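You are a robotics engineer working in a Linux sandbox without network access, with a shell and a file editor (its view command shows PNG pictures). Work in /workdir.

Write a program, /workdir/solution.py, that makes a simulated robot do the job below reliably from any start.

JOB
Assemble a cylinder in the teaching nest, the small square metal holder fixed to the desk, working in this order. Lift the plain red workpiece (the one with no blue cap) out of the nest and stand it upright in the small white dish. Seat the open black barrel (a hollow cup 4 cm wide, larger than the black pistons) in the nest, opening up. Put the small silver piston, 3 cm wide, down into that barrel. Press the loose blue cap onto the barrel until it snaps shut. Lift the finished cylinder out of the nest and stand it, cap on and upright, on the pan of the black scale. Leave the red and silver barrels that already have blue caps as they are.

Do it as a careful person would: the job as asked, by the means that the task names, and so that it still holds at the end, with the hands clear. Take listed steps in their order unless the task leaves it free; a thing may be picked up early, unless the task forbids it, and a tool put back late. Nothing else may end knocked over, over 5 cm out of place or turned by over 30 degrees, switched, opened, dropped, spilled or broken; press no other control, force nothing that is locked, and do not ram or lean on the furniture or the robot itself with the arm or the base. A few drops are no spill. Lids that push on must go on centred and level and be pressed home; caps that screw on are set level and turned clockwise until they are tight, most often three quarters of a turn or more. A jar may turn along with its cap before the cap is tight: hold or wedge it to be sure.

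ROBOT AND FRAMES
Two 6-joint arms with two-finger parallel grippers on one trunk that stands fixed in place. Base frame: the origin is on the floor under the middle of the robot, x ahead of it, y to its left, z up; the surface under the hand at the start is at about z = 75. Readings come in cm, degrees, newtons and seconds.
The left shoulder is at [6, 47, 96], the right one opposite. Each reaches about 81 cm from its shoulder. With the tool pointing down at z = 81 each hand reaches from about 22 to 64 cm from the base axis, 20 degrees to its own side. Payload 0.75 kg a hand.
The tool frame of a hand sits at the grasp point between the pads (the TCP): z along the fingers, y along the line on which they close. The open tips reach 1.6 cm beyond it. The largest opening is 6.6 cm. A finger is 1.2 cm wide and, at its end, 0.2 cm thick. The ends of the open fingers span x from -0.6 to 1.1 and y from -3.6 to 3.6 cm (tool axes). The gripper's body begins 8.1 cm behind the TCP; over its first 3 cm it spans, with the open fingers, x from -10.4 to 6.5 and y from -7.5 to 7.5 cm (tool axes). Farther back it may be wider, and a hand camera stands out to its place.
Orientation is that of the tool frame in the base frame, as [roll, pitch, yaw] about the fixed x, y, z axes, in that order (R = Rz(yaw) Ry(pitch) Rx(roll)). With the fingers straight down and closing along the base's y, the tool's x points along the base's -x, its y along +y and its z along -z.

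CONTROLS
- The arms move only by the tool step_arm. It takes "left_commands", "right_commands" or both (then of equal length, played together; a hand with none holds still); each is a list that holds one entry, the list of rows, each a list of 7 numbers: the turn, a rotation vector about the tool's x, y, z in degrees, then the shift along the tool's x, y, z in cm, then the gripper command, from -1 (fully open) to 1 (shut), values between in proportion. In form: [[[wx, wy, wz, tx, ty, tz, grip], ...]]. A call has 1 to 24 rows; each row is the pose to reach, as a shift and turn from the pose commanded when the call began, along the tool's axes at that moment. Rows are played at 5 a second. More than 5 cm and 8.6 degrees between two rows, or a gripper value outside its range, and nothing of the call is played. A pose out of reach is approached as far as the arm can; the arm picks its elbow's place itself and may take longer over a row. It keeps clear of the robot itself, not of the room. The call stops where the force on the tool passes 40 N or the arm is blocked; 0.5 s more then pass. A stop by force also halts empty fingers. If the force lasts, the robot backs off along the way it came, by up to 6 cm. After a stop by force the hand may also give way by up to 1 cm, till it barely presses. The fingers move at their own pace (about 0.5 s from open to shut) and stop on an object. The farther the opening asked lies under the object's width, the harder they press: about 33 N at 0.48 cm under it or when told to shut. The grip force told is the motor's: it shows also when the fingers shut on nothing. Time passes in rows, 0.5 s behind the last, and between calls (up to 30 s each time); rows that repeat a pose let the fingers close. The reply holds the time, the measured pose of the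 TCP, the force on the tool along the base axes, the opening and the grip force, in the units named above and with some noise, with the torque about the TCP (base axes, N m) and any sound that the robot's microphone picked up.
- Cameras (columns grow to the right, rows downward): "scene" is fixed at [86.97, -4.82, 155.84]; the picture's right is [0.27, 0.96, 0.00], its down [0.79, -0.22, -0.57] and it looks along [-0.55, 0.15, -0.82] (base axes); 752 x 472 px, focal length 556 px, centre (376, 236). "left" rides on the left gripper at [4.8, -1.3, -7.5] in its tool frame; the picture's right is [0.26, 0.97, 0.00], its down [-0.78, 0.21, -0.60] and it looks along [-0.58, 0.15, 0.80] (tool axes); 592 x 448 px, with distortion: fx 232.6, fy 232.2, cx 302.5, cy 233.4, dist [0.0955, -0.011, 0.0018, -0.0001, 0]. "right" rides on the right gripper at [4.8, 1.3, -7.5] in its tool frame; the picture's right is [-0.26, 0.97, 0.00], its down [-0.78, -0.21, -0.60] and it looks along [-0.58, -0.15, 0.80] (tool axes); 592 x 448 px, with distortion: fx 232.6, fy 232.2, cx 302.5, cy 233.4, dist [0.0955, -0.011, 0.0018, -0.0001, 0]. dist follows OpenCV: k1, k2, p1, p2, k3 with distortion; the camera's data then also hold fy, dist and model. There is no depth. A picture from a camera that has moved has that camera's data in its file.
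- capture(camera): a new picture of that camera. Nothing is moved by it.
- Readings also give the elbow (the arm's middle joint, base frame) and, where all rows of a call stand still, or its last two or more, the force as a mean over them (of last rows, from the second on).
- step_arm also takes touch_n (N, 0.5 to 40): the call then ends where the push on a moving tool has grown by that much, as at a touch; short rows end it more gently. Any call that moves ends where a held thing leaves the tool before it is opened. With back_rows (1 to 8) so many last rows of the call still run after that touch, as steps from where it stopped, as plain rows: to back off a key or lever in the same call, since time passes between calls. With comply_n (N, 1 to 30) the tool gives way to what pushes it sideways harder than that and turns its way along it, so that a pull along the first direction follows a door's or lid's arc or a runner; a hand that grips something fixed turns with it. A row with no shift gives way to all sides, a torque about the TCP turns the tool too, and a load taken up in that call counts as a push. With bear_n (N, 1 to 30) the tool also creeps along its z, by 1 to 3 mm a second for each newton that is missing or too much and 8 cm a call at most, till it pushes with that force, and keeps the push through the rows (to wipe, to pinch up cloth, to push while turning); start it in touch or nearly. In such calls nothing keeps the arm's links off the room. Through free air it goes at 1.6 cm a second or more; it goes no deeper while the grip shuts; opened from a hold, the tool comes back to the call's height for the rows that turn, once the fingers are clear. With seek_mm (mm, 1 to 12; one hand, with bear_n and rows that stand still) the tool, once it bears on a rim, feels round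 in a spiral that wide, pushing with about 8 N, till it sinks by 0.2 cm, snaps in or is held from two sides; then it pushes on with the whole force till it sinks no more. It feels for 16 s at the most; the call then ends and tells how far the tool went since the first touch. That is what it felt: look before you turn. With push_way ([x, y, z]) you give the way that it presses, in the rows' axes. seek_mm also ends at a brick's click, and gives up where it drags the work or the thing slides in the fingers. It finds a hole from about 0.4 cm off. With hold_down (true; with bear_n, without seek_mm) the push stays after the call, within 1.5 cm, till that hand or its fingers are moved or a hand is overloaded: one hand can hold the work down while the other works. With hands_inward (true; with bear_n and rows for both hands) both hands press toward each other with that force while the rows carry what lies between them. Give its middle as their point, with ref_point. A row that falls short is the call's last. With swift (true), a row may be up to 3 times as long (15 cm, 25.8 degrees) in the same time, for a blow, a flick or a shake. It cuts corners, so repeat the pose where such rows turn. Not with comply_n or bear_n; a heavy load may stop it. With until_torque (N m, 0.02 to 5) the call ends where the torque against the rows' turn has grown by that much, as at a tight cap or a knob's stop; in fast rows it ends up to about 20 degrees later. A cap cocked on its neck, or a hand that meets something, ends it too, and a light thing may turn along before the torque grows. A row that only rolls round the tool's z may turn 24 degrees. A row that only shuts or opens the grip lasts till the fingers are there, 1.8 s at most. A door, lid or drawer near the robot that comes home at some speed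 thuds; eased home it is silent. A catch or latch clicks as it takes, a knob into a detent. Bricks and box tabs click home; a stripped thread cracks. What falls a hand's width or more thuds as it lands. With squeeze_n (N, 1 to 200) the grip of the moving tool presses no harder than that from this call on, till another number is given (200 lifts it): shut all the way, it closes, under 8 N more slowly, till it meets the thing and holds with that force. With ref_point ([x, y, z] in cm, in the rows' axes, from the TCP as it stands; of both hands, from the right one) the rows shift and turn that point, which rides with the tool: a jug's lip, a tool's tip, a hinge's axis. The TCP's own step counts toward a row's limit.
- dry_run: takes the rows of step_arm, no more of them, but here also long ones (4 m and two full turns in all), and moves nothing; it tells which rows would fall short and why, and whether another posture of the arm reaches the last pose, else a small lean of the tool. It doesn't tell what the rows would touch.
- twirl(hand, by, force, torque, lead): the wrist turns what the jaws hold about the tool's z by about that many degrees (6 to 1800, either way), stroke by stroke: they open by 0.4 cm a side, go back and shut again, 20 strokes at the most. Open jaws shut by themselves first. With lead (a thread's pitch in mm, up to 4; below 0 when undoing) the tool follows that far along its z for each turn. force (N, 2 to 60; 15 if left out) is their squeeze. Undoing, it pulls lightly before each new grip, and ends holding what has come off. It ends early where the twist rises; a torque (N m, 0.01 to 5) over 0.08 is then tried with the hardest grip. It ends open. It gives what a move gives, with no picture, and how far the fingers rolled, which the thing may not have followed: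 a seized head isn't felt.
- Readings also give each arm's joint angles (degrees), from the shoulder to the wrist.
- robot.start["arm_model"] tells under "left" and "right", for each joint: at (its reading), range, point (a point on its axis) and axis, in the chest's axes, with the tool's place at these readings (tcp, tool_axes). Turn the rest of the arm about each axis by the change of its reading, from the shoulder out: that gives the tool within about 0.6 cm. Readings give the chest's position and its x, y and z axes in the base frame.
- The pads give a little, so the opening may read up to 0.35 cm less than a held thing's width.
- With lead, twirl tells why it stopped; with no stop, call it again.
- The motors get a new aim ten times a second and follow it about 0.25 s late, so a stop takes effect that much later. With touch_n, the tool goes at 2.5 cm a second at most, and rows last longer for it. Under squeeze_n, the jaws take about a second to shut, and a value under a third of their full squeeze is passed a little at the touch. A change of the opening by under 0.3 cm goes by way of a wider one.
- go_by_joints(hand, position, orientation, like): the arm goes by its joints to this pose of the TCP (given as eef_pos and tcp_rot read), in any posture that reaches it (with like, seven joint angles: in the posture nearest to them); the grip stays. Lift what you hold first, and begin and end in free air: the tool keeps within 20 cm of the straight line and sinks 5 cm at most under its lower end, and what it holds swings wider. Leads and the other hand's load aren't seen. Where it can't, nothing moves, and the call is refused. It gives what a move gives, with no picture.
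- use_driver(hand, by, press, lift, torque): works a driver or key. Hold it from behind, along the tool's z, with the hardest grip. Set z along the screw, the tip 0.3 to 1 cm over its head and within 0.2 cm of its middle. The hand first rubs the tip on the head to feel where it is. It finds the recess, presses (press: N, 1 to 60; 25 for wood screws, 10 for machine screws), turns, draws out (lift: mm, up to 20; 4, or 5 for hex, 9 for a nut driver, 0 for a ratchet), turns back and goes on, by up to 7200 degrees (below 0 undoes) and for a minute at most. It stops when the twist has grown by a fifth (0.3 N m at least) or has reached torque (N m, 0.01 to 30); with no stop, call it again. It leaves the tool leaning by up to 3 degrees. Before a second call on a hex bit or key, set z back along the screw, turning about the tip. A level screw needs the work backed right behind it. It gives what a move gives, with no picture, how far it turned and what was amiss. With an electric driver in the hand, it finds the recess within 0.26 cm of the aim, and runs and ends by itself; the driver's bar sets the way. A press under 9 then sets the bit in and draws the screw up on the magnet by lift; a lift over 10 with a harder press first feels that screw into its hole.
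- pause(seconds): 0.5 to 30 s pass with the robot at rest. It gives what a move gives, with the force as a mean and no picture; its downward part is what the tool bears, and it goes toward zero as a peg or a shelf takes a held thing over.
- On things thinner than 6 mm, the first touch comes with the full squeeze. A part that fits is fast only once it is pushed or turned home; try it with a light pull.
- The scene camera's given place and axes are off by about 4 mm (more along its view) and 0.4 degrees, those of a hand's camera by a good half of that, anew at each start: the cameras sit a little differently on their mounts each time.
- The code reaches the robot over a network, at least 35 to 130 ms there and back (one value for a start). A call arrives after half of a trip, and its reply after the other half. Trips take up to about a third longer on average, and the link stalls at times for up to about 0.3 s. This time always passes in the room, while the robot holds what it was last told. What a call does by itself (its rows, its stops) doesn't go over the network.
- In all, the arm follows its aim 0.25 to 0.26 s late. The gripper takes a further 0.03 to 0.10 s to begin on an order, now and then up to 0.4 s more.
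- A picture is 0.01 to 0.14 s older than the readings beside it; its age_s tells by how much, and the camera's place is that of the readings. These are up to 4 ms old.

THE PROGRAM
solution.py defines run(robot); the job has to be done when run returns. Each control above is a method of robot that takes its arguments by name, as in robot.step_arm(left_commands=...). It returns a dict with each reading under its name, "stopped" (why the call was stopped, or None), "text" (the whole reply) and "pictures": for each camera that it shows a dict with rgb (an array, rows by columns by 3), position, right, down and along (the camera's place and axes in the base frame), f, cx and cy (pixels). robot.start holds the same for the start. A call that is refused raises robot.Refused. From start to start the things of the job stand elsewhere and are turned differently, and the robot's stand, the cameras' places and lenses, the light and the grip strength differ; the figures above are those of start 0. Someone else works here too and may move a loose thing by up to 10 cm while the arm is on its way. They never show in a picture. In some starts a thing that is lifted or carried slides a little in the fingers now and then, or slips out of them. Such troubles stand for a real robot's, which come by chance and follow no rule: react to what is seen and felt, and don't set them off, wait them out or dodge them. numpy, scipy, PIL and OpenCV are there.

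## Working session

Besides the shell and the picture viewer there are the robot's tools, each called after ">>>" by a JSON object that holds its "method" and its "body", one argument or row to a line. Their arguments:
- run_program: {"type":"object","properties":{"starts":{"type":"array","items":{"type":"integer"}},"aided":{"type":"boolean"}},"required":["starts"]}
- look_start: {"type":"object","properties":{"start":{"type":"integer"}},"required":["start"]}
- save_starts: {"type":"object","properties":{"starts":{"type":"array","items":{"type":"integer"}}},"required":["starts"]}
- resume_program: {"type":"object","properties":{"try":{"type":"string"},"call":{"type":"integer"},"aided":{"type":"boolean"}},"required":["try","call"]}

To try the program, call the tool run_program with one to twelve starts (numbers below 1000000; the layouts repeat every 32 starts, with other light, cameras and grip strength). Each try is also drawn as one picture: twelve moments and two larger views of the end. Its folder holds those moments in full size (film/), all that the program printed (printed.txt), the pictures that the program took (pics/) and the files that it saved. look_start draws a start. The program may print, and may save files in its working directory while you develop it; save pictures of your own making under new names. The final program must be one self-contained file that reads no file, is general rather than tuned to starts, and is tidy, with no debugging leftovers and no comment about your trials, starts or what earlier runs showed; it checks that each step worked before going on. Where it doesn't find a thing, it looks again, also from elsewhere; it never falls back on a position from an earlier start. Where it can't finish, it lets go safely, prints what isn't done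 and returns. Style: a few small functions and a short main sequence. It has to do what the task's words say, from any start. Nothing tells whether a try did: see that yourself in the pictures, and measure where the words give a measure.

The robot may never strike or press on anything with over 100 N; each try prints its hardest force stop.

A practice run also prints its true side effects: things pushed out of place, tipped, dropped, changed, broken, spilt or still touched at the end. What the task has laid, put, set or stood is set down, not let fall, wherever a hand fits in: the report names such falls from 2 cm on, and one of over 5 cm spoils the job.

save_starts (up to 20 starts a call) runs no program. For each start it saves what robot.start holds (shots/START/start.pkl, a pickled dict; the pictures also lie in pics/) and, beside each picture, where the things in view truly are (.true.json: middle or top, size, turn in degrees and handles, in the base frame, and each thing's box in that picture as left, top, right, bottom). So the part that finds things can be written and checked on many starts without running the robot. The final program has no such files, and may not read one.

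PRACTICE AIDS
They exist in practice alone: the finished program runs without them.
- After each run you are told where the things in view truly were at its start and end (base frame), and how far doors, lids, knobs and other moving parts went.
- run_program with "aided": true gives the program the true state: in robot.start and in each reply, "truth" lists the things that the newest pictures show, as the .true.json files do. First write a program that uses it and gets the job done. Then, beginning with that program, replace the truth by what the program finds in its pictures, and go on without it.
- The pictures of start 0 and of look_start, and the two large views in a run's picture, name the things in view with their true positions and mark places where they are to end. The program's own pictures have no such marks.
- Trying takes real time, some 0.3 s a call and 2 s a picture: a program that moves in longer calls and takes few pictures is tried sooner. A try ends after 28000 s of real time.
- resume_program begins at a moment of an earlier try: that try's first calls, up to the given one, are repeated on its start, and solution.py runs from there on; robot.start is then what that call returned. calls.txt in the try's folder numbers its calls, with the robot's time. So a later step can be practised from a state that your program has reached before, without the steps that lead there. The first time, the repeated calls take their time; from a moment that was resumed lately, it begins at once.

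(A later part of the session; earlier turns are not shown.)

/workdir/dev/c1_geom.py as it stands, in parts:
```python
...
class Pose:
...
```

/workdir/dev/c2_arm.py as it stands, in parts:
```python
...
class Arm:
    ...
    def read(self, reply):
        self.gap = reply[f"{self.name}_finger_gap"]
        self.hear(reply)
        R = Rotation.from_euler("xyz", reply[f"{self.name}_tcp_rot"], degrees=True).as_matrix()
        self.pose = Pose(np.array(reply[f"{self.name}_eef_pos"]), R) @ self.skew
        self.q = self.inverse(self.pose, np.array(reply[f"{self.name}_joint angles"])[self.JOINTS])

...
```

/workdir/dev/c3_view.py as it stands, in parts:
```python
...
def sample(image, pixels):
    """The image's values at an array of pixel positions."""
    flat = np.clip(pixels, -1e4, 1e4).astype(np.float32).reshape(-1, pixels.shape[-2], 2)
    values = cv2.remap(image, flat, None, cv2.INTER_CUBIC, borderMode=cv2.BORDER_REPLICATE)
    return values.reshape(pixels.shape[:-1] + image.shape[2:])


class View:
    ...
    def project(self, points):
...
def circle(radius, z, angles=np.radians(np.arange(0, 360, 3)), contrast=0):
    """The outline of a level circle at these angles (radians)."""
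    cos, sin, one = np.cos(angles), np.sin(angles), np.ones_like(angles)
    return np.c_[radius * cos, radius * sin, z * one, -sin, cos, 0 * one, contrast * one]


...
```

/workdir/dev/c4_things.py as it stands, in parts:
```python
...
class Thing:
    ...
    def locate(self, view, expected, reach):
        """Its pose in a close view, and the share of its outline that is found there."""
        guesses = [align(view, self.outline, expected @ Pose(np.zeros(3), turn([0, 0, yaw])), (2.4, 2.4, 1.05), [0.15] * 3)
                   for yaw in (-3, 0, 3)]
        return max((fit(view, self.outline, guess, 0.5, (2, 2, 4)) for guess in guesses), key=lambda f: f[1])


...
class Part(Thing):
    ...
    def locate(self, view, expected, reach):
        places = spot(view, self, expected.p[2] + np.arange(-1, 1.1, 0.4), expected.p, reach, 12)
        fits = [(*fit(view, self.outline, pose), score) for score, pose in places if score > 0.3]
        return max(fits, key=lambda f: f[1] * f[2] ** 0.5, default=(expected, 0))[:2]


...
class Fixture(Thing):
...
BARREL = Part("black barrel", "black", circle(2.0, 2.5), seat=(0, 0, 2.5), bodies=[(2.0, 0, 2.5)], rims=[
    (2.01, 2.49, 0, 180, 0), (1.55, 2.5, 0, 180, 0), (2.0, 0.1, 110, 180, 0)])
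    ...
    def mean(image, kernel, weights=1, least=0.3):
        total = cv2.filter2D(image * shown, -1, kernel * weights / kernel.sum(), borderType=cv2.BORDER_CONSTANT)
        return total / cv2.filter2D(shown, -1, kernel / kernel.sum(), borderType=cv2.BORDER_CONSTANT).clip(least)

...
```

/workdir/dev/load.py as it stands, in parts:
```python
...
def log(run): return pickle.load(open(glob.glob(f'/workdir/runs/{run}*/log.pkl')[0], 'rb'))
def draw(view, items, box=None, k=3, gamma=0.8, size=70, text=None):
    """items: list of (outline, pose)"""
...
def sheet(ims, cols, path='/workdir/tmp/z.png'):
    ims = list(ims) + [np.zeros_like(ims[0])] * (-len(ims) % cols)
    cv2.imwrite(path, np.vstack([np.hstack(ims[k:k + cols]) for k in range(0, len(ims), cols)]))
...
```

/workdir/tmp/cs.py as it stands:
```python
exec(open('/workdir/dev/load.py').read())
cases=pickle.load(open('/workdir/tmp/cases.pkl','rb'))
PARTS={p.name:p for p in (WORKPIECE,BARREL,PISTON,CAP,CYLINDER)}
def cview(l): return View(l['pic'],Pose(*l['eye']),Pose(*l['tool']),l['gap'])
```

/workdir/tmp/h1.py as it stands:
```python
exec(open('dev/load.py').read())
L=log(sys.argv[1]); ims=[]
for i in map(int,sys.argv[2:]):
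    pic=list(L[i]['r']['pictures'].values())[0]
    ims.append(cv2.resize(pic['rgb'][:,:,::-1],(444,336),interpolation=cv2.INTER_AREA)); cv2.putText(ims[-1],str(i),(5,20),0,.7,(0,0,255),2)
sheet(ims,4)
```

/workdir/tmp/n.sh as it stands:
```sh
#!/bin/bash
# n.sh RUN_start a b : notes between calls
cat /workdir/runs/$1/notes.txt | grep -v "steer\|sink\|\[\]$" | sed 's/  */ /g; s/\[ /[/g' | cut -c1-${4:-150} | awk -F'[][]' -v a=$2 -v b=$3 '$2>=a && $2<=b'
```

```bash
cd /workdir && cat > tmp/q2.py <<'EOF'
exec(open('tmp/cs.py').read())
C=pickle.load(open('tmp/pis.pkl','rb')); ims=[]
for c in C:
    v=cview(c); pose,share=BARREL.locate(v,Pose(c['nest']),2.5)
    inside=pose@np.vstack([circle(r,1.0)[:,:3] for r in (0.4,0.7,1.0)])
    light=np.percentile(sample(v.rgb,v.project(inside)).mean(1),60)
    top=np.median(sample(v.rgb,v.project(pose@circle(1.78,2.5)[:,:3])).mean(1))
    c['pose']=(pose.p,pose.R)
    ims.append((light,draw(v,[(lambda e:circle(2,0)[:2],pose)],box=v.project(pose@[0,0,1.6]),k=1.5,size=60,gamma=0.7,text='%s %.2f %.2f'%(c['run'][1:3]+c['run'][9:],light,top))))
pickle.dump(C,open('tmp/pis.pkl','wb'))
ims.sort(key=first); sheet([i for l,i in ims[4:36]],8)
EOF
python3 tmp/q2.py
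```

```text
(no output)
```

View /workdir/tmp/z.png

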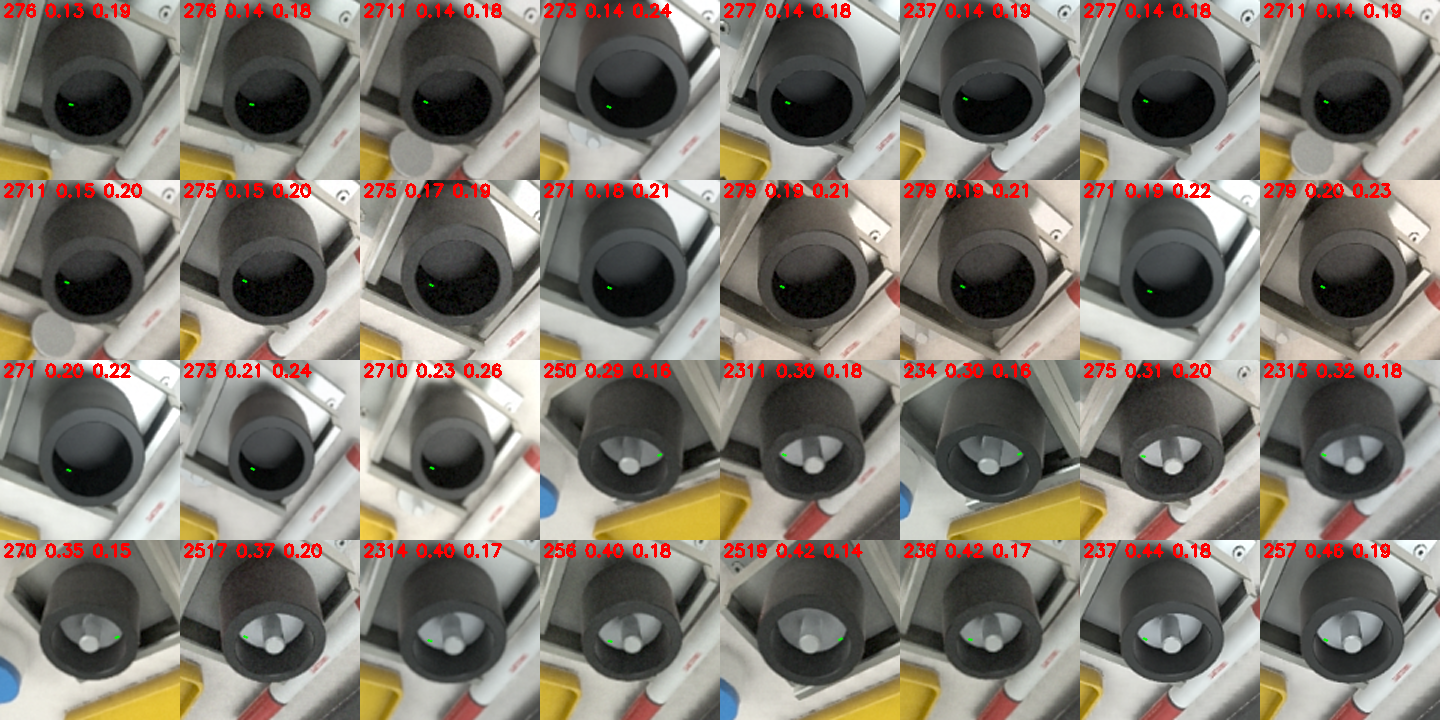

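```bash
cd /workdir && cat > tmp/q3.py <<'EOF'
exec(open('tmp/cs.py').read())
C=pickle.load(open('tmp/pis.pkl','rb')); o=[]
for c in C:
    v=cview(c); pose=Pose(*c['pose'])
    g=lambda r,z,p=50: np.percentile(sample(v.rgb,v.project(pose@circle(r,z)[:,:3])).mean(1),p)
    o.append((round(g(0.15,2.3)/g(1.78,2.5),1),round(g(0.7,1.0,60)/g(1.78,2.5),1)))
print(sorted((float(a),float(b)) for a,b in o))
EOF
python3 tmp/q3.py; tmp/n.sh 027_start9 171 281 | grep -v "VIEW\|calibrate" | cut -c1-170 | head -60
```

```text
[(0.0, 0.6000000238418579), (0.0, 0.699999988079071), (0.0, 0.699999988079071), (0.0, 0.699999988079071), (0.0, 0.800000011920929), (0.0, 0.800000011920929), (0.0, 0.8999999761581421), (0.10000000149011612, 0.699999988079071), (0.10000000149011612, 0.699999988079071), (0.10000000149011612, 0.699999988079071), (0.10000000149011612, 0.699999988079071), (0.10000000149011612, 0.699999988079071), (0.10000000149011612, 0.699999988079071), (0.10000000149011612, 0.800000011920929), (0.10000000149011612, 0.8999999761581421), (0.20000000298023224, 0.800000011920929), (0.20000000298023224, 0.8999999761581421), (0.20000000298023224, 0.8999999761581421), (0.30000001192092896, 0.800000011920929), (0.4000000059604645, 0.8999999761581421), (0.5, 0.8999999761581421), (0.5, 0.8999999761581421), (0.5, 0.8999999761581421), (4.0, 3.4000000953674316), (4.099999904632568, 3.700000047683716), (4.199999809265137, 2.799999952316284), (4.199999809265137, 3.0999999046325684), (4.199999809265137, 3.200000047683716), (4.199999809265137, 3.200000047683716), (4.199999809265137, 3.299999952316284), (4.199999809265137, 3.5999999046325684), (4.300000190734863, 1.600000023841858), (4.300000190734863, 1.899999976158142), (4.300000190734863, 2.299999952316284), (4.300000190734863, 2.4000000953674316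), (4.300000190734863, 3.700000047683716), (4.400000095367432, 2.0), (4.400000095367432, 2.5), (4.400000095367432, 2.700000047683716), (4.400000095367432, 3.299999952316284), (4.400000095367432, 3.5), (4.5, 1.7000000476837158), (4.5, 3.9000000953674316), (4.5, 3.9000000953674316), (4.599999904632568, 1.7000000476837158), (4.599999904632568, 1.7000000476837158), (4.599999904632568, 2.0), (4.699999809265137, 2.9000000953674316), (4.699999809265137, 4.0)]
[171] stray silver piston [50.75 -0.25 76.3 ] [49.86 -1.11 74.93] 2.58 0.6
[171] plan silver piston left [(17.0, 46, [39.0, 56.0, 68.0, 63.0, 33.0, -88.0]), (0.8, 22, [52.0, 45.0, 67.0, 4.0, 46.0, -3.0])]
[175] left measure silver piston [50.28 -0.41 75.45] [-0.52 0.36] 0.71
[176] TROUBLE the left arm was stopped: stopped in row 2 (left hand): the force on the tool passed its limit at 62 N (the readings are from after the 
[181] right measure black barrel [42.48 -1.83 78.59] [-0.04 0.08] 0.8
[181] inspect black barrel [-0.22 0.22 -0.21]
[182] piston light 0.2
[182] TROUBLE the piston is not in the barrel
[184] plan silver piston right [(1.4, 34, [43.0, 51.0, 66.0, 20.0, 32.0, -32.0])]
[187] stray silver piston [50.75 -0.25 76.3 ] [49.86 -1.1 74.95] 2.22 0.59
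[187] plan silver piston left [(16.9, 46, [39.0, 56.0, 69.0, 65.0, 33.0, -90.0]), (0.8, 22, [52.0, 44.0, 67.0, 3.0, 45.0, -3.0])]
[192] left measure silver piston [50.24 -0.35 75.41] [0.11 -0.14] 0.71
[193] TROUBLE the left arm was stopped: stopped in row 2 (left hand): the force on the tool passed its limit at 59 N (the readings are from after the 
[198] right measure black barrel [42.49 -1.82 78.59] [0.21 -0.14] 0.8
[198] inspect black barrel [-0.18 0.21 -0.21]
[199] piston light 0.19
[199] TROUBLE the piston is not in the barrel
[201] plan silver piston right [(1.4, 34, [43.0, 51.0, 66.0, 20.0, 33.0, -32.0])]
[204] stray silver piston [50.75 -0.25 76.3 ] [49.89 -1.12 74.95] 2.65 0.6
[204] plan silver piston right [(16.6, 40, [36.0, 58.0, 60.0, 46.0, 47.0, -83.0]), (0.3, 16, [51.0, 43.0, 69.0, 1.0, 53.0, -1.0])]
[206] right measure silver piston [49.85 -1.06 75.19] [-0.57 -1.78] 0.71
[211] right follow silver piston [49.73 -1.29 75.17] [-0.57 0.17] 0.81 skew [0.15 1.36 0.27]
[220] right follow silver piston [49.62 -1.34 75.19] [0.26 -0.36] 0.87 skew [-0.28 1.15 0.63]
[226] right follow silver piston [49.83 -1.19 75.18] [-0.11 -0.08] 0.91 skew [-0.11 1.53 0.5 ]
[233] grasp [0.29 0.33 0.72]
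[237] right held [1.75 -0.01 2.44] [-0.6 0.01 -0.8 ] 0.88 0.62
[239] right held [1.76 -0.02 2.44] [-0.6 0.01 -0.8 ] 0.85 0.62
[239] right measure black barrel [42.19 -1.95 78.65] [1.89 1.31] 0.76
[244] right held [1.76 -0.02 2.44] [-0.6 0.01 -0.8 ] 0.88 0.62
[244] right follow black barrel [42.26 -1.87 78.59] [1.19 0.84] 0.85 skew [0.05 0.72 0.51]
[249] right held [1.75 -0.01 2.45] [-0.6 0. -0.8] 0.89 0.62
[249] right follow black barrel [42.39 -1.83 78.61] [0.79 0.38] 0.81 skew [0.21 0.16 0.46]
[279] insert [2.12 2.8 -1.03]
[281] TROUBLE the right arm does not reach [45.6 2.2 83. ]
[281] TROUBLE the right arm does not reach [45.6 2.2 83.5]
[281] TROUBLE the right arm does not reach [45.6 2.2 83.5]
[281] TROUBLE the right arm does not reach [45.6 2.2 83.5]
[281] TROUBLE the right arm does not reach [45.6 2.2 83.5]
[281] TROUBLE the right arm does not reach [45.6 2.2 83.5]
[281] TROUBLE the right arm does not reach [45.6 2.2 83.5]
[281] TROUBLE the right arm does not reach [45.6 2.2 83.5]
[281] TROUBLE the right arm does not reach [45.6 2.2 83.5]
[281] TROUBLE the right arm does not reach [45.6 2.2 83.5]
[281] TROUBLE the right arm does not reach [45.6 2.2 83.5]
[281] TROUBLE the right arm does not reach [45.6 2.2 83.5]
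[281] TROUBLE the right arm does not reach [45.6 2.2 83.5]
[281] TROUBLE the right arm does not reach [45.6 2.2 83.5]
[281] TROUBLE the right arm does not reach [45.6 2.2 83.5]
```

```bash
cd /workdir && sed -i 's/^print.*//' tmp/q3.py; awk -F'[][]' '$2>=249 && $2<=281' runs/027_start9/notes.txt | sed 's/  */ /g; s/\[ /[/g' | cut -c1-120 | head -36; python3 - <<'EOF'
exec(open('dev/load.py').read())
L=log('027_start9')
for i in list(range(172,178))+list(range(250,281,3)):
    e=L[i]; r=e['r']; h='left' if i<200 else 'right'
    if h+'_eef_pos' in r: print(i,e['call'],r[h+'_eef_pos'],r[h+'_tcp_rot'],r[h+'_ft_force'],r[h+'_joint angles'],r.get('heard'))
EOF
```

```text
[249] right held [1.75 -0.01 2.45] [-0.6 0. -0.8] 0.89 0.62
[249] right follow black barrel [42.39 -1.83 78.61] [0.79 0.38] 0.81 skew [0.21 0.16 0.46]
[250] steer [0.08 -0.16 1.11] lead [0.3 -4.48 1.2 -1.07 -0.83 0.47]
[251] steer [-0.17 0.07 0.63] lead [0.13 -4.54 0.56 -0.86 -0.31 0.45]
[252] steer [0.07 -0.21 0.11] lead [0.02 -4.08 0.66 -0.39 -0.59 0.26]
[253] steer [-0.03 -0.24 -0.34] lead [0.06 -3.48 0.36 -0.91 -0.33 0.03]
[254] steer [0. 0.17 1.09] lead [0.09 -1.88 0.21 -0.87 -0.15 0.21]
[255] steer [0.15 -0.25 0.69] lead [0.05 -3.7 0.48 -0.69 -0.05 0.31]
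[256] steer [-0.01 -0.09 0.32] lead [-0.01 -4.14 0.38 -0.85 -0.26 0.33]
[257] steer [-0.16 -0.04 -0.62] lead [0.04 -3.72 0.12 -0.71 -0.04 0.11]
[258] steer [0.17 -0.16 1.22] lead [0.01 -2.24 0.62 -0.44 -0.51 0.15]
[259] steer [-0.02 -0.14 0.59] lead [0.03 -3.77 0.83 -0.73 -0.32 -0.04]
[260] steer [-0.08 -0.05 0.24] lead [0.09 -4.03 0.31 -0.92 -0.17 0.05]
[261] steer [-0.02 -0.42 -0.39] lead [0.03 -3.59 0.63 -0.56 -0.24 0.07]
[262] steer [0.07 -0.03 1.24] lead [0.01 -2.04 0.2 -0.81 0.34 0.26]
[263] steer [-0.1 0.08 0.76] lead [0.08 -3.9 0.78 -0.69 -0.19 0.03]
[264] steer [0.48 0.27 0.08] lead [-0.01 -4.05 0.45 -0.28 -0.07 -0.01]
[265] steer [-0.11 -0.38 -0.59] lead [0.02 -3.48 0.79 -0.77 -0.9 0.15]
[266] steer [-0.31 -0.53 -0.52] lead [-0.05 -0.75 1.05 -0.88 0.06 -0.07]
[267] steer [-0.34 -0.45 -0.27] lead [-0.02 -0.95 0.96 -0.9 0.22 -0.03]
[268] steer [-0.27 -0.32 -0.27] lead [-0.02 -1.27 1.61 -0.84 -0.58 0.05]
[269] steer [-0.3 -0.41 -0.24] lead [0.15 -1.1 1.24 -0.47 -0.09 -0.09]
[270] steer [-0.3 -0.38 -0.21] lead [0.04 -1.13 1.25 -0.64 -0.12 0.09]
[271] sink 1.51 lead [-0. -1.34 1.57 -0.66 -0.41 0.01]
[272] sink 1.47 lead [0.2 -0.78 1.22 -0.52 -0.42 0.07]
[273] sink 1.36 lead [0.22 -1.04 1.59 -0.64 -0.34 0.1 ]
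[274] sink 1.25 lead [0.18 -0.98 1.46 -0.43 -0.15 -0.05]
[275] sink 1.16 lead [0.26 -1.75 3.03 -0.61 -1.47 0.03]
[276] sink 0.18 lead [0.17 -2.35 2.53 -0.58 -0.98 -0.03]
[277] sink 0.15 lead [0.05 -2.06 2.97 -0.31 -1.5 -0.06]
[278] sink 0.1 lead [0.08 -1.87 2.5 -0.41 -0.84 -0.16]
[279] sink 0.07 lead [0.11 -0.53 -0.26 -0.43 0.31 0.1 ]
[279] insert [2.12 2.8 -1.03]
[281] TROUBLE the right arm does not reach [45.6 2.2 83. ]
[281] TROUBLE the right arm does not reach [45.6 2.2 83.5]
[281] TROUBLE the right arm does not reach [45.6 2.2 83.5]
172 step_arm [35.05, 33.98, 98.18] [-177.9, 1.7, 156.2] [0.0, -0.8, 0.0] [22.8, -6.6, 0.0, 112.8, 2.3, 72.3, -1.7] None
173 step_arm [35.05, 33.98, 98.18] [-177.9, 1.7, 156.2] [0.3, -0.1, -0.3] [22.8, -6.6, 0.0, 112.8, 2.3, 72.3, -1.7] None
174 step_arm [49.16, 2.84, 82.0] [-178.3, 47.3, 101.8] [-4.8, 6.7, 11.3] [36.1, 46.0, 0.0, 78.6, 63.1, 35.3, -90.3] None
176 step_arm [48.0, 2.61, 82.02] [-176.6, 46.7, 100.6] [-6.1, 5.5, 2.6] [36.5, 45.7, 0.0, 78.8, 62.0, 37.5, -89.8] None
177 go_by_joints [48.01, 2.61, 82.03] [-176.6, 46.7, 100.6] [0.0, -0.2, -1.7] [36.5, 45.7, 0.0, 78.8, 62.0, 37.5, -89.9] None
250 step_arm [42.89, -1.07, 83.75] [178.8, 11.6, -129.2] [17.0, 20.0, -2.6] [50.8, 47.6, 0.0, 59.0, 1.4, 62.0, -0.7] None
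253 step_arm [43.02, -0.97, 85.18] [178.4, 11.0, -128.8] [-7.9, -8.7, -4.2] [50.6, 47.5, 0.0, 56.2, 1.9, 65.4, -1.4] None
256 step_arm [43.04, -1.05, 84.49] [178.3, 9.3, -128.1] [-1.6, -0.9, -5.6] [50.5, 49.2, 0.0, 54.0, 2.1, 67.5, -2.3] None
259 step_arm [43.11, -0.95, 83.53] [178.0, 7.8, -128.0] [7.9, 9.9, -2.1] [50.4, 51.6, 0.0, 51.3, 2.4, 69.5, -2.5] None
262 step_arm [43.07, -1.01, 82.84] [177.6, 6.2, -127.8] [-11.0, -12.6, 1.2] [50.2, 53.4, 0.0, 48.9, 2.8, 71.7, -2.9] None
265 step_arm [43.65, -0.2, 84.62] [177.2, 8.2, -127.8] [-2.4, -3.3, -0.3] [50.2, 53.4, 0.0, 45.7, 3.2, 72.9, -3.0] None
268 step_arm [43.83, -0.18, 84.25] [177.8, 6.4, -127.4] [-12.8, -14.0, 9.1] [50.3, 56.1, 0.0, 41.0, 2.5, 76.6, -2.9] None
271 step_arm [43.91, -0.11, 84.1] [177.2, 4.8, -127.5] [-15.9, -17.9, 8.4] [50.1, 58.8, 0.0, 36.0, 3.0, 80.6, -2.9] None
274 step_arm [44.8, 0.8, 83.89] [175.7, 6.8, -128.2] [9.9, 12.4, 16.2] [49.4, 62.0, 0.0, 30.2, 4.7, 81.3, -3.1] None
277 step_arm [45.36, 1.45, 82.79] [174.2, 7.1, -128.6] [-9.3, -10.4, 10.9] [48.9, 67.8, 0.0, 20.9, 6.2, 84.6, -3.0] None
280 step_arm [45.7, 2.06, 82.78] [173.0, 8.6, -128.9] [-8.1, -8.6, 4.1] [48.7, 70.9, 0.0, 15.0, 7.4, 85.9, -2.9] None
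```

```bash
cd /workdir && python3 tmp/h1.py 027_start9 171 175 206 226 237 244 249 181
```

```text
(no output)
```

View /workdir/tmp/z.png

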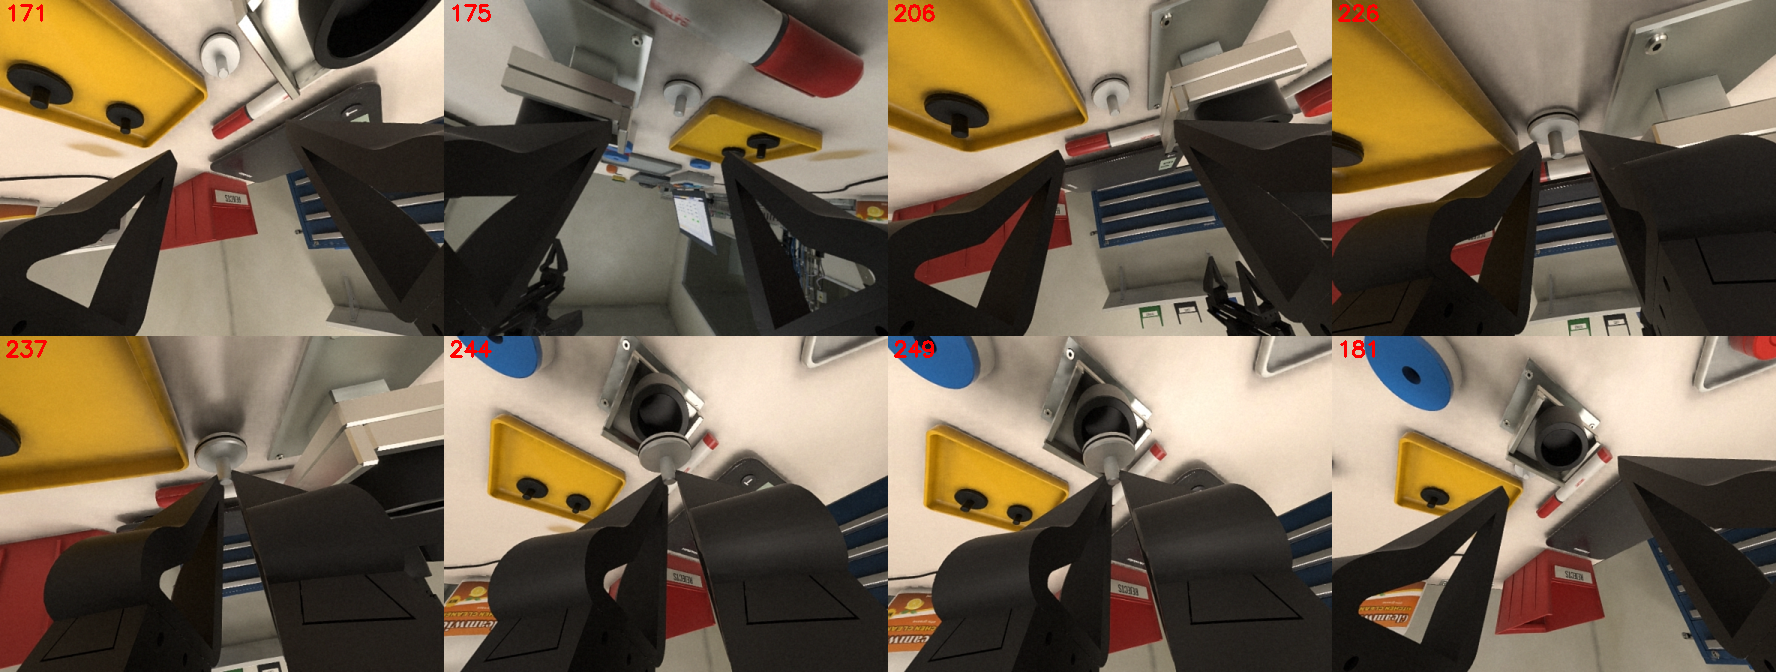

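```bash
cd /workdir && grep -n "NIMBLE =" dev/old/v025/c2_arm.py; awk -F'[][]' '$2>=204 && $2<=249' runs/027_start9/notes.txt | grep steer | sed 's/  */ /g; s/\[ /[/g' | cut -c1-120 | head -36; echo; awk -F'[][]' '$2>=125 && $2<=156' runs/027_start9/notes.txt | grep steer | sed 's/  */ /g; s/\[ /[/g' | cut -c1-120 | head -16
python3 - <<'EOF'
import glob,re,numpy as np
for run in ('025','027'):
  for d in sorted(glob.glob(f'/workdir/runs/{run}_*')):
    n=0; seq=[]; el=[]
    for l in open(d+'/notes.txt'):
        if 'steer' in l:
            n+=1; el.append(float(l.split('lead')[1].strip(' []\n').split()[2]))
        else:
            if n: seq.append(n)
            n=0
    print(d[-11:],len(seq),'mean %.1f'%np.mean(seq),'>=7: %d'%sum(s>=7 for s in seq),'elbow lead pct',np.percentile(el,[5,50,95]).round(2))
EOF
```

```text
9:    NIMBLE = np.array([0.05, 1, 0, 1, 1, 0])                    # the joints' shares in small corrections
[207] steer [0.09 -0.02 1.49] lead [0.13 -2.21 0.17 0.1 -0.38 -0.14]
[208] steer [0.13 0.04 1.2 ] lead [-0.05 -4.27 0.53 0.06 -0.19 -0.39]
[209] steer [-0.01 -0.14 0.62] lead [-0.02 -4.8 0.74 -0.34 -0.29 -0.07]
[210] steer [-0.14 -0.12 0.26] lead [0.01 -4.31 0.43 -0.39 0.01 -0.02]
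[212] steer [-0.27 -0.25 0.05] lead [0.01 -2.35 1.23 0.61 -0.58 -0.58]
[213] steer [-0.15 -0.21 -0.22] lead [-0. -2.93 0.32 -0.4 -0.14 -0.15]
[214] steer [0.02 0.09 1.26] lead [0.09 -2.14 0.43 -0.56 0.09 -0.2 ]
[215] steer [-0.07 0.02 0.76] lead [-0. -3.95 0.8 0.02 -0.23 -0.36]
[216] steer [-0.11 -0.19 0.24] lead [-0.04 -4.45 0.8 -0.11 -0.26 -0.56]
[217] steer [-0.25 -0.21 -0.2 ] lead [0.01 -3.9 0.47 -0.28 -0.01 -0.3 ]
[218] steer [0.1 0.06 1.41] lead [0.02 -2.36 0.63 -0.35 -0.04 -0.31]
[221] steer [-0.3 -0.22 0.23] lead [-0.05 -3.75 1. -0.26 -0.34 -0.28]
[222] steer [-0.28 -0.27 -0.13] lead [-0.01 -4.05 0.55 -0.56 0.13 -0.13]
[223] steer [-0.23 -0.09 -0.33] lead [-0. -3.61 0.36 0.04 -0.18 -0.27]
[224] steer [-0.17 -0.15 0.28] lead [0.05 -1.37 0.68 -0.4 -0.12 -0.24]
[225] steer [-0.07 -0.15 0.1 ] lead [-0.05 -3.19 0.33 -0.42 -0.09 -0.21]
[226] steer [0.12 -0.06 0.06] lead [-0.11 -3.24 0.44 -0.46 -0.05 -0.32]
[227] steer [-0.42 -0.25 -0.57] lead [0.04 -3.36 0.9 -0.11 -0.81 -0.15]
[228] steer [-0.2 -0.35 0.24] lead [-0.09 -1.45 0.81 -0.65 0.25 -0.12]
[229] steer [-0.14 -0.12 0.1 ] lead [-0.02 -3.42 0.86 -0.24 -0.32 -0.45]
[230] steer [-0.22 -0.2 -0.23] lead [0.01 -3.64 0.36 -0.37 0.01 -0.13]
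[231] steer [-0.15 -0.19 0.23] lead [0.06 -1.4 0.77 -0.8 -0.19 -0.26]
[232] steer [-0.14 -0.06 0.13] lead [-0.06 -3.18 0.42 -0.26 -0.06 -0.3 ]
[240] steer [0.04 -0.02 1.56] lead [0.31 -4.81 0.94 -0.75 -0.63 0.57]
[241] steer [-0.01 0.05 0.98] lead [0.08 -5.01 0.76 -0.87 -0.57 0.06]
[242] steer [0.09 -0.22 0.37] lead [0.1 -4.37 0.68 -0.64 -0.45 0.25]
[243] steer [-0.12 -0.21 -0.07] lead [0.05 -3.72 0.26 -0.9 0.05 0.02]
[245] steer [-0.18 -0.35 -0.14] lead [0.39 -3.29 1.25 -1.12 -0.86 0.65]
[246] steer [-0.01 0.14 1.22] lead [0.03 -2.05 0.26 -0.76 -0.07 0.03]
[247] steer [0.16 -0.1 0.77] lead [0.11 -3.79 0.51 -0.61 -0.38 0.32]
[248] steer [-0.08 -0.07 0.19] lead [0.05 -4.2 0.71 -0.69 -0.61 -0.06]

[125] steer [0.03 -0.03 -0. ] lead [0.1 -0.29 -0.12 0.18 -0.33 -0.23]
[128] steer [-0.06 -0.07 -0.1 ] lead [-0.09 -0.29 -0.58 -0.47 -0.47 0.41]
[130] steer [0.03 0.09 -0.02] lead [0.14 -0.17 -0.96 0.31 0.14 -0.27]
[146] steer [-0.08 -0. 0.05] lead [0.18 -0.44 -0.59 0.2 -0.34 -0.09]
[148] steer [-0.03 -0.03 0.04] lead [-0.09 -0.32 -0.6 -0.41 -0.06 0.36]
[150] steer [-0.1 0.07 0.06] lead [-0.09 -0.25 -1.07 -0.15 0.16 0.35]
[151] steer [-0.11 0.02 0.02] lead [-0.16 -0.28 -0.98 -0.05 0.29 0.14]
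/025_start0 25 mean 1.8 >=7: 0 elbow lead pct [-0.96 -0.31  0.2 ]
/025_start1 35 mean 1.5 >=7: 1 elbow lead pct [-0.93 -0.26  0.46]
025_start15 34 mean 1.4 >=7: 1 elbow lead pct [-0.82 -0.3   0.37]
025_start16 34 mean 1.8 >=7: 2 elbow lead pct [-0.85 -0.38  0.31]
025_start17 34 mean 1.5 >=7: 1 elbow lead pct [-0.99 -0.42  0.05]
025_start18 34 mean 1.7 >=7: 3 elbow lead pct [-1.06 -0.35  0.27]
025_start19 34 mean 1.7 >=7: 1 elbow lead pct [-0.97 -0.4   0.28]
/025_start2 34 mean 1.7 >=7: 1 elbow lead pct [-0.92 -0.3   0.1 ]
/025_start3 34 mean 1.6 >=7: 1 elbow lead pct [-0.75 -0.26  0.27]
/025_start6 34 mean 1.8 >=7: 0 elbow lead pct [-0.86 -0.35  0.22]
/025_start7 34 mean 1.5 >=7: 1 elbow lead pct [-0.89 -0.36  0.34]
/025_start8 34 mean 1.9 >=7: 1 elbow lead pct [-0.78 -0.4  -0.01]
/027_start0 85 mean 1.8 >=7: 4 elbow lead pct [-1.25 -0.45  0.1 ]
/027_start1 43 mean 1.4 >=7: 0 elbow lead pct [-0.77 -0.33  0.16]
027_start10 58 mean 1.8 >=7: 2 elbow lead pct [-0.96 -0.32  0.28]
027_start11 30 mean 1.5 >=7: 0 elbow lead pct [-0.9  -0.38  0.19]
/027_start2 4 mean 1.0 >=7: 0 elbow lead pct [-0.75 -0.17 -0.06]
/027_start3 75 mean 3.7 >=7: 30 elbow lead pct [-0.51  1.9   2.77]
/027_start4 23 mean 1.9 >=7: 2 elbow lead pct [-0.79 -0.22  0.35]
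/027_start5 67 mean 1.5 >=7: 1 elbow lead pct [-0.99 -0.35  0.28]
/027_start6 50 mean 2.7 >=7: 12 elbow lead pct [-1.13 -0.41  0.03]
/027_start7 26 mean 1.5 >=7: 1 elbow lead pct [-1.08 -0.36  0.1 ]
/027_start8 37 mean 1.1 >=7: 0 elbow lead pct [-0.95 -0.36  0.21]
/027_start9 33 mean 2.4 >=7: 3 elbow lead pct [-0.96  0.38  1.23]
```

```bash
cd /workdir && awk -F'[][]' '$2>=344 && $2<=385' runs/027_start3/notes.txt | grep -v VIEW | sed 's/  */ /g; s/\[ /[/g' | cut -c1-150 | awk 'NR<12 || !/steer/ || NR%4==0' | head -30; python3 - <<'EOF'
exec(open('dev/load.py').read())
L=log('027_start3')
for i in list(range(345,350))+[356,364,372]:
    e=L[i]; r=e['r']; h='right'
    if h+'_eef_pos' in r: print(i,e['call'],r[h+'_eef_pos'],r[h+'_tcp_rot'],r[h+'_ft_force'],r[h+'_joint angles'],r.get('heard'), r['text'][:0])
print(L[347]['r']['text'][:900] if 'text' in L[347]['r'] else L[348]['r']['text'][:900])
print(L[0]['r']['arm_model']['right']['range'])
EOF
```

```text
[344] stray loose blue cap [32.25 -27.5 76.3 ] [32.89 -26.41 76.93] 91.16 0.85
[344] righting loose blue cap right 3.28 residual 16.19 spot [32. -14. 77.] [57.03 19.67 138.46 -80.67 32.42 -40.7 ] [68.55 28.42 120.45 -72.79 37.84 
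[347] right measure loose blue cap [32.18 -26.07 76.69] [-57.06 5.17] 0.77
[348] steer [-0.18 -0.54 -0.82] lead [-0. 1.39 -0.83 -0.04 0.39 0.01]
[349] steer [-0.17 -0.5 -0.8 ] lead [0.03 1.88 -0.33 0.22 0.86 -0.2 ]
[350] steer [-0.26 -0.37 -0.87] lead [0.05 1.9 -0.33 0.31 0.9 -0.23]
[351] steer [-0.12 -0.53 -0.65] lead [0.06 1.69 -0.33 0.3 0.6 -0.29]
[352] steer [-0.2 -0.34 -0.67] lead [0.2 1.66 -0.31 0.06 0.97 0.4 ]
[353] steer [-0.21 -0.12 -0.67] lead [0.17 1.59 -0.38 -0.09 0.68 -0.04]
[354] steer [-0.14 -0.42 -0.57] lead [0.08 1.49 -0.32 0.2 0.11 -0.3 ]
[356] right follow loose blue cap [32.21 -26.09 76.64] [-57.07 4.96] 0.67 skew [1.2 0.69 -0.96]
[357] steer [-0.36 -0.95 -2.79] lead [0.77 5.52 0.42 -6.18 0.85 5.21]
[361] steer [-0.19 -1.08 -2.53] lead [0.63 5.61 -0.01 -6.76 0.7 5.58]
[365] right follow loose blue cap [32.28 -26.01 76.82] [-57.06 5.21] 0.8 skew [1.2 0.69 -0.96]
[366] steer [-0.49 -1.41 -3.49] lead [1.79 7.46 0.61 -9.21 2.89 11.68]
[370] steer [-0.26 -1.05 -3.03] lead [1.76 6.21 0.88 -13.48 -0.92 14.87]
[374] right follow loose blue cap [32.49 -26.11 76.94] [-56.98 6.02] 0.78 skew [1.2 0.69 -0.96]
[374] steer [-0.12 -1.04 -3.09] lead [1.5 5.46 1.32 -10.1 -3.39 10.85]
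[378] steer [-0.57 -1.41 -3.11] lead [0.57 4.44 1.56 -5.43 -4.29 3.62]
[381] grasp [0.89 1.38 3.48]
[385] TROUBLE the loose blue cap is not in the fingers
345 step_arm [29.13, -26.62, 88.07] [-168.0, -25.6, -41.1] [8.0, 12.4, -3.8] [58.4, -2.1, 0.0, 135.2, -39.3, 45.4, -55.4] None 
346 step_arm [28.41, -25.18, 82.91] [-178.1, -35.6, -8.8] [0.3, 3.5, 7.6] [64.7, 7.8, 0.0, 141.3, -65.7, 37.0, -50.7] None 
348 step_arm [31.47, -25.45, 81.87] [-178.6, -35.5, -8.4] [-7.3, -8.1, 5.2] [58.6, 11.6, 0.0, 138.8, -70.6, 33.9, -51.5] None 
349 step_arm [31.47, -25.48, 81.85] [-178.4, -35.4, -9.0] [-1.8, -3.7, 4.3] [58.5, 11.6, 0.0, 138.7, -70.3, 33.9, -51.2] None 
364 step_arm [31.78, -25.34, 81.79] [175.9, -26.3, 5.0] [-1.3, -3.8, 5.8] [52.9, 10.1, 0.0, 135.8, -51.5, 28.7, -86.4] None 
372 step_arm [32.24, -24.74, 81.43] [175.4, -14.1, 18.7] [-1.4, -2.4, 5.9] [46.5, 11.7, 0.0, 129.6, -21.6, 30.0, -133.8] None 
taken
[[-175.0, 175.0], [-104.0, 70.0], [0.0, 0.0], [2.0, 178.0], [-175.0, 175.0], [-105.0, 126.0], [-175.0, 175.0]]
```

```bash
cd /workdir && tmp/n.sh 027_start10 265 403 | grep -v "VIEW\|calibrate\|held" | cut -c1-130 | head -48; python3 - <<'EOF'
exec(open('dev/load.py').read())
ims=[]
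for run,ids in (('027_start4',[107,115]),('027_start8',[143,149,150]),('027_start5',[480]),('027_start2',[54,57]),('027_start0',[306]),('027_start11',[216]),('027_start6',[245]),('027_start1',[232])):
    L=log(run)
    for i in ids:
        while L[i]['call']!='capture': i-=1
        pic=list(L[i]['r']['pictures'].values())[0]
        ims.append(cv2.resize(pic['rgb'][:,:,::-1],(444,336),interpolation=cv2.INTER_AREA)); cv2.putText(ims[-1],run[4:]+' '+str(i),(5,20),0,.7,(0,0,255),2)
sheet(ims,4)
EOF
```

```text
[265] stray loose blue cap [29.75 -14. 76.3 ] [30.14 -13.5 75.87] 6.4 0.82
[265] plan loose blue cap right [(2.7, 46, [45.0, 27.0, 136.0, 140.0, 30.0, -160.0]), (1.7, 35, [49.0, 38.0, 85.0, -33.0, 32.0, 61
[268] right measure loose blue cap [30.93 -13.17 75.33] [-0.31 -1.68] 0.9
[270] right follow loose blue cap [30.69 -13.28 75.22] [0.05 0.18] 0.89 skew [2.56 0.44 -1.69]
[272] right follow loose blue cap [30.73 -13.32 75.25] [-0.03 -0.01] 0.91 skew [2.55 0.26 -1.68]
[275] right follow loose blue cap [30.71 -13.37 75.24] [-0.15 0.15] 0.91 skew [2.53 0.28 -1.66]
[275] grasp [0.03 0.01 -0.04]
[282] right measure black barrel [48.03 -7.12 78.44] [1.57 0.83] 0.73
[284] right follow black barrel [48.19 -7.11 78.54] [2.12 1.09] 0.67 skew [2.24 -0.51 -1.45]
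[286] right follow black barrel [48.3 -7.05 78.55] [1.3 1.07] 0.71 skew [2.04 -1.43 -1.34]
[306] TROUBLE the right arm was stopped: stopped in row 5 (right hand): the force on the tool passed its limit at 40 N (the readin
[310] right measure finished cylinder [48.36 -7. 78.55] [0. 0.] 0
[312] right measure finished cylinder [48.36 -7. 78.55] [0. 0.] 0
[312] TROUBLE the finished cylinder is not at [48.4 -7. 78.6]
[314] plan loose blue cap right [(0.5, 16, [36.0, 50.0, 62.0, 2.0, 54.0, -1.0])]
[317] stray loose blue cap [53.75 -11.5 76.3 ] [54.1 -10.93 75.74] 1.47 0.81
[317] plan loose blue cap right [(12.7, 34, [27.0, 59.0, 56.0, 36.0, 61.0, -86.0]), (0.6, 23, [43.0, 41.0, 75.0, 3.0, 44.0, -2.0])
[320] right measure loose blue cap [54.11 -10.42 75.38] [0.86 -2.79] 0.86
[322] right follow loose blue cap [54.09 -10.78 75.25] [0.03 0.18] 0.86 skew [2.24 0.84 -1.44]
[324] right follow loose blue cap [54.12 -10.77 75.27] [0.19 -0.15] 0.87 skew [2.28 0.66 -1.47]
[333] right follow loose blue cap [54.14 -10.79 75.29] [0.02 -0.08] 0.87 skew [2.43 0.84 -1.56]
[340] grasp [0.45 0.19 1.21]
[344] TROUBLE the loose blue cap is not in the fingers
[348] right measure finished cylinder [48.36 -7. 78.55] [0. 0.] 0
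[350] right measure finished cylinder [48.36 -7. 78.55] [0. 0.] 0
[350] TROUBLE the finished cylinder is not at [48.4 -7. 78.6]
[352] plan loose blue cap right [(0.3, 16, [36.0, 47.0, 68.0, 4.0, 48.0, -2.0])]
[355] stray loose blue cap [53.25 -11.75 76.3 ] [53.4 -11.53 75.65] 3.64 0.84
[355] plan loose blue cap right [(14.5, 28, [28.0, 57.0, 58.0, 32.0, 61.0, -83.0]), (0.3, 17, [43.0, 42.0, 70.0, 4.0, 49.0, -2.0])
[358] right measure loose blue cap [53.8 -11. 75.14] [-0.2 -0.42] 0.87
[360] right follow loose blue cap [53.66 -11.08 75.24] [0.25 0.83] 0.87 skew [2.22 1.32 -1.44]
[362] right follow loose blue cap [53.67 -11.02 75.2 ] [-0.1 -0.23] 0.86 skew [2.51 0.53 -1.62]
[364] right follow loose blue cap [53.68 -11.05 75.25] [-0.12 0.13] 0.86 skew [2.4 0.75 -1.56]
[365] grasp [0.02 0.02 0.08]
[371] right measure black barrel [48.58 -6.48 78.67] [0.86 1.8 ] 0.77
[374] right follow black barrel [48.7 -6.4 78.64] [1.51 1.89] 0.6 skew [2.03 -0.14 -1.45]
[376] right follow black barrel [48.79 -6.31 78.6 ] [0.86 1.63] 0.64 skew [1.9 -1.1 -1.42]
[384] slide [-0.11 -0.15 0.05] ['snap']
[385] slide [-0.1 -0.13 0.04] ['snap']
[386] slide [0.18 0.19 0.11] ['snap']
[397] right measure finished cylinder [48.83 -6.23 78.6 ] [0. 0.] 0
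[399] right measure finished cylinder [48.83 -6.23 78.6 ] [0. 0.] 0
[399] TROUBLE the finished cylinder is not at [48.8 -6.2 78.6]
[401] plan loose blue cap right [(0.0, 4, [56.0, 38.0, 85.0, 2.0, 55.0, -1.0])]
[403] stray loose blue cap [32.75 -6. 76.3 ] [29.49 -9.6 75.08] 5.91 0.05
[403] sight loose blue cap [(0.7, -0.0, [48.5, -20.0, 75.2]), (0.62, -0.05, [48.9, -27.7, 75.2])]
[403] plan loose blue cap right [(2.3, 28, [22.0, 41.0, 89.0, 35.0, 48.0, -93.0]), (0.3, 17, [43.0, 44.0, 67.0, 2.0, 54.0, -1.0])]
```

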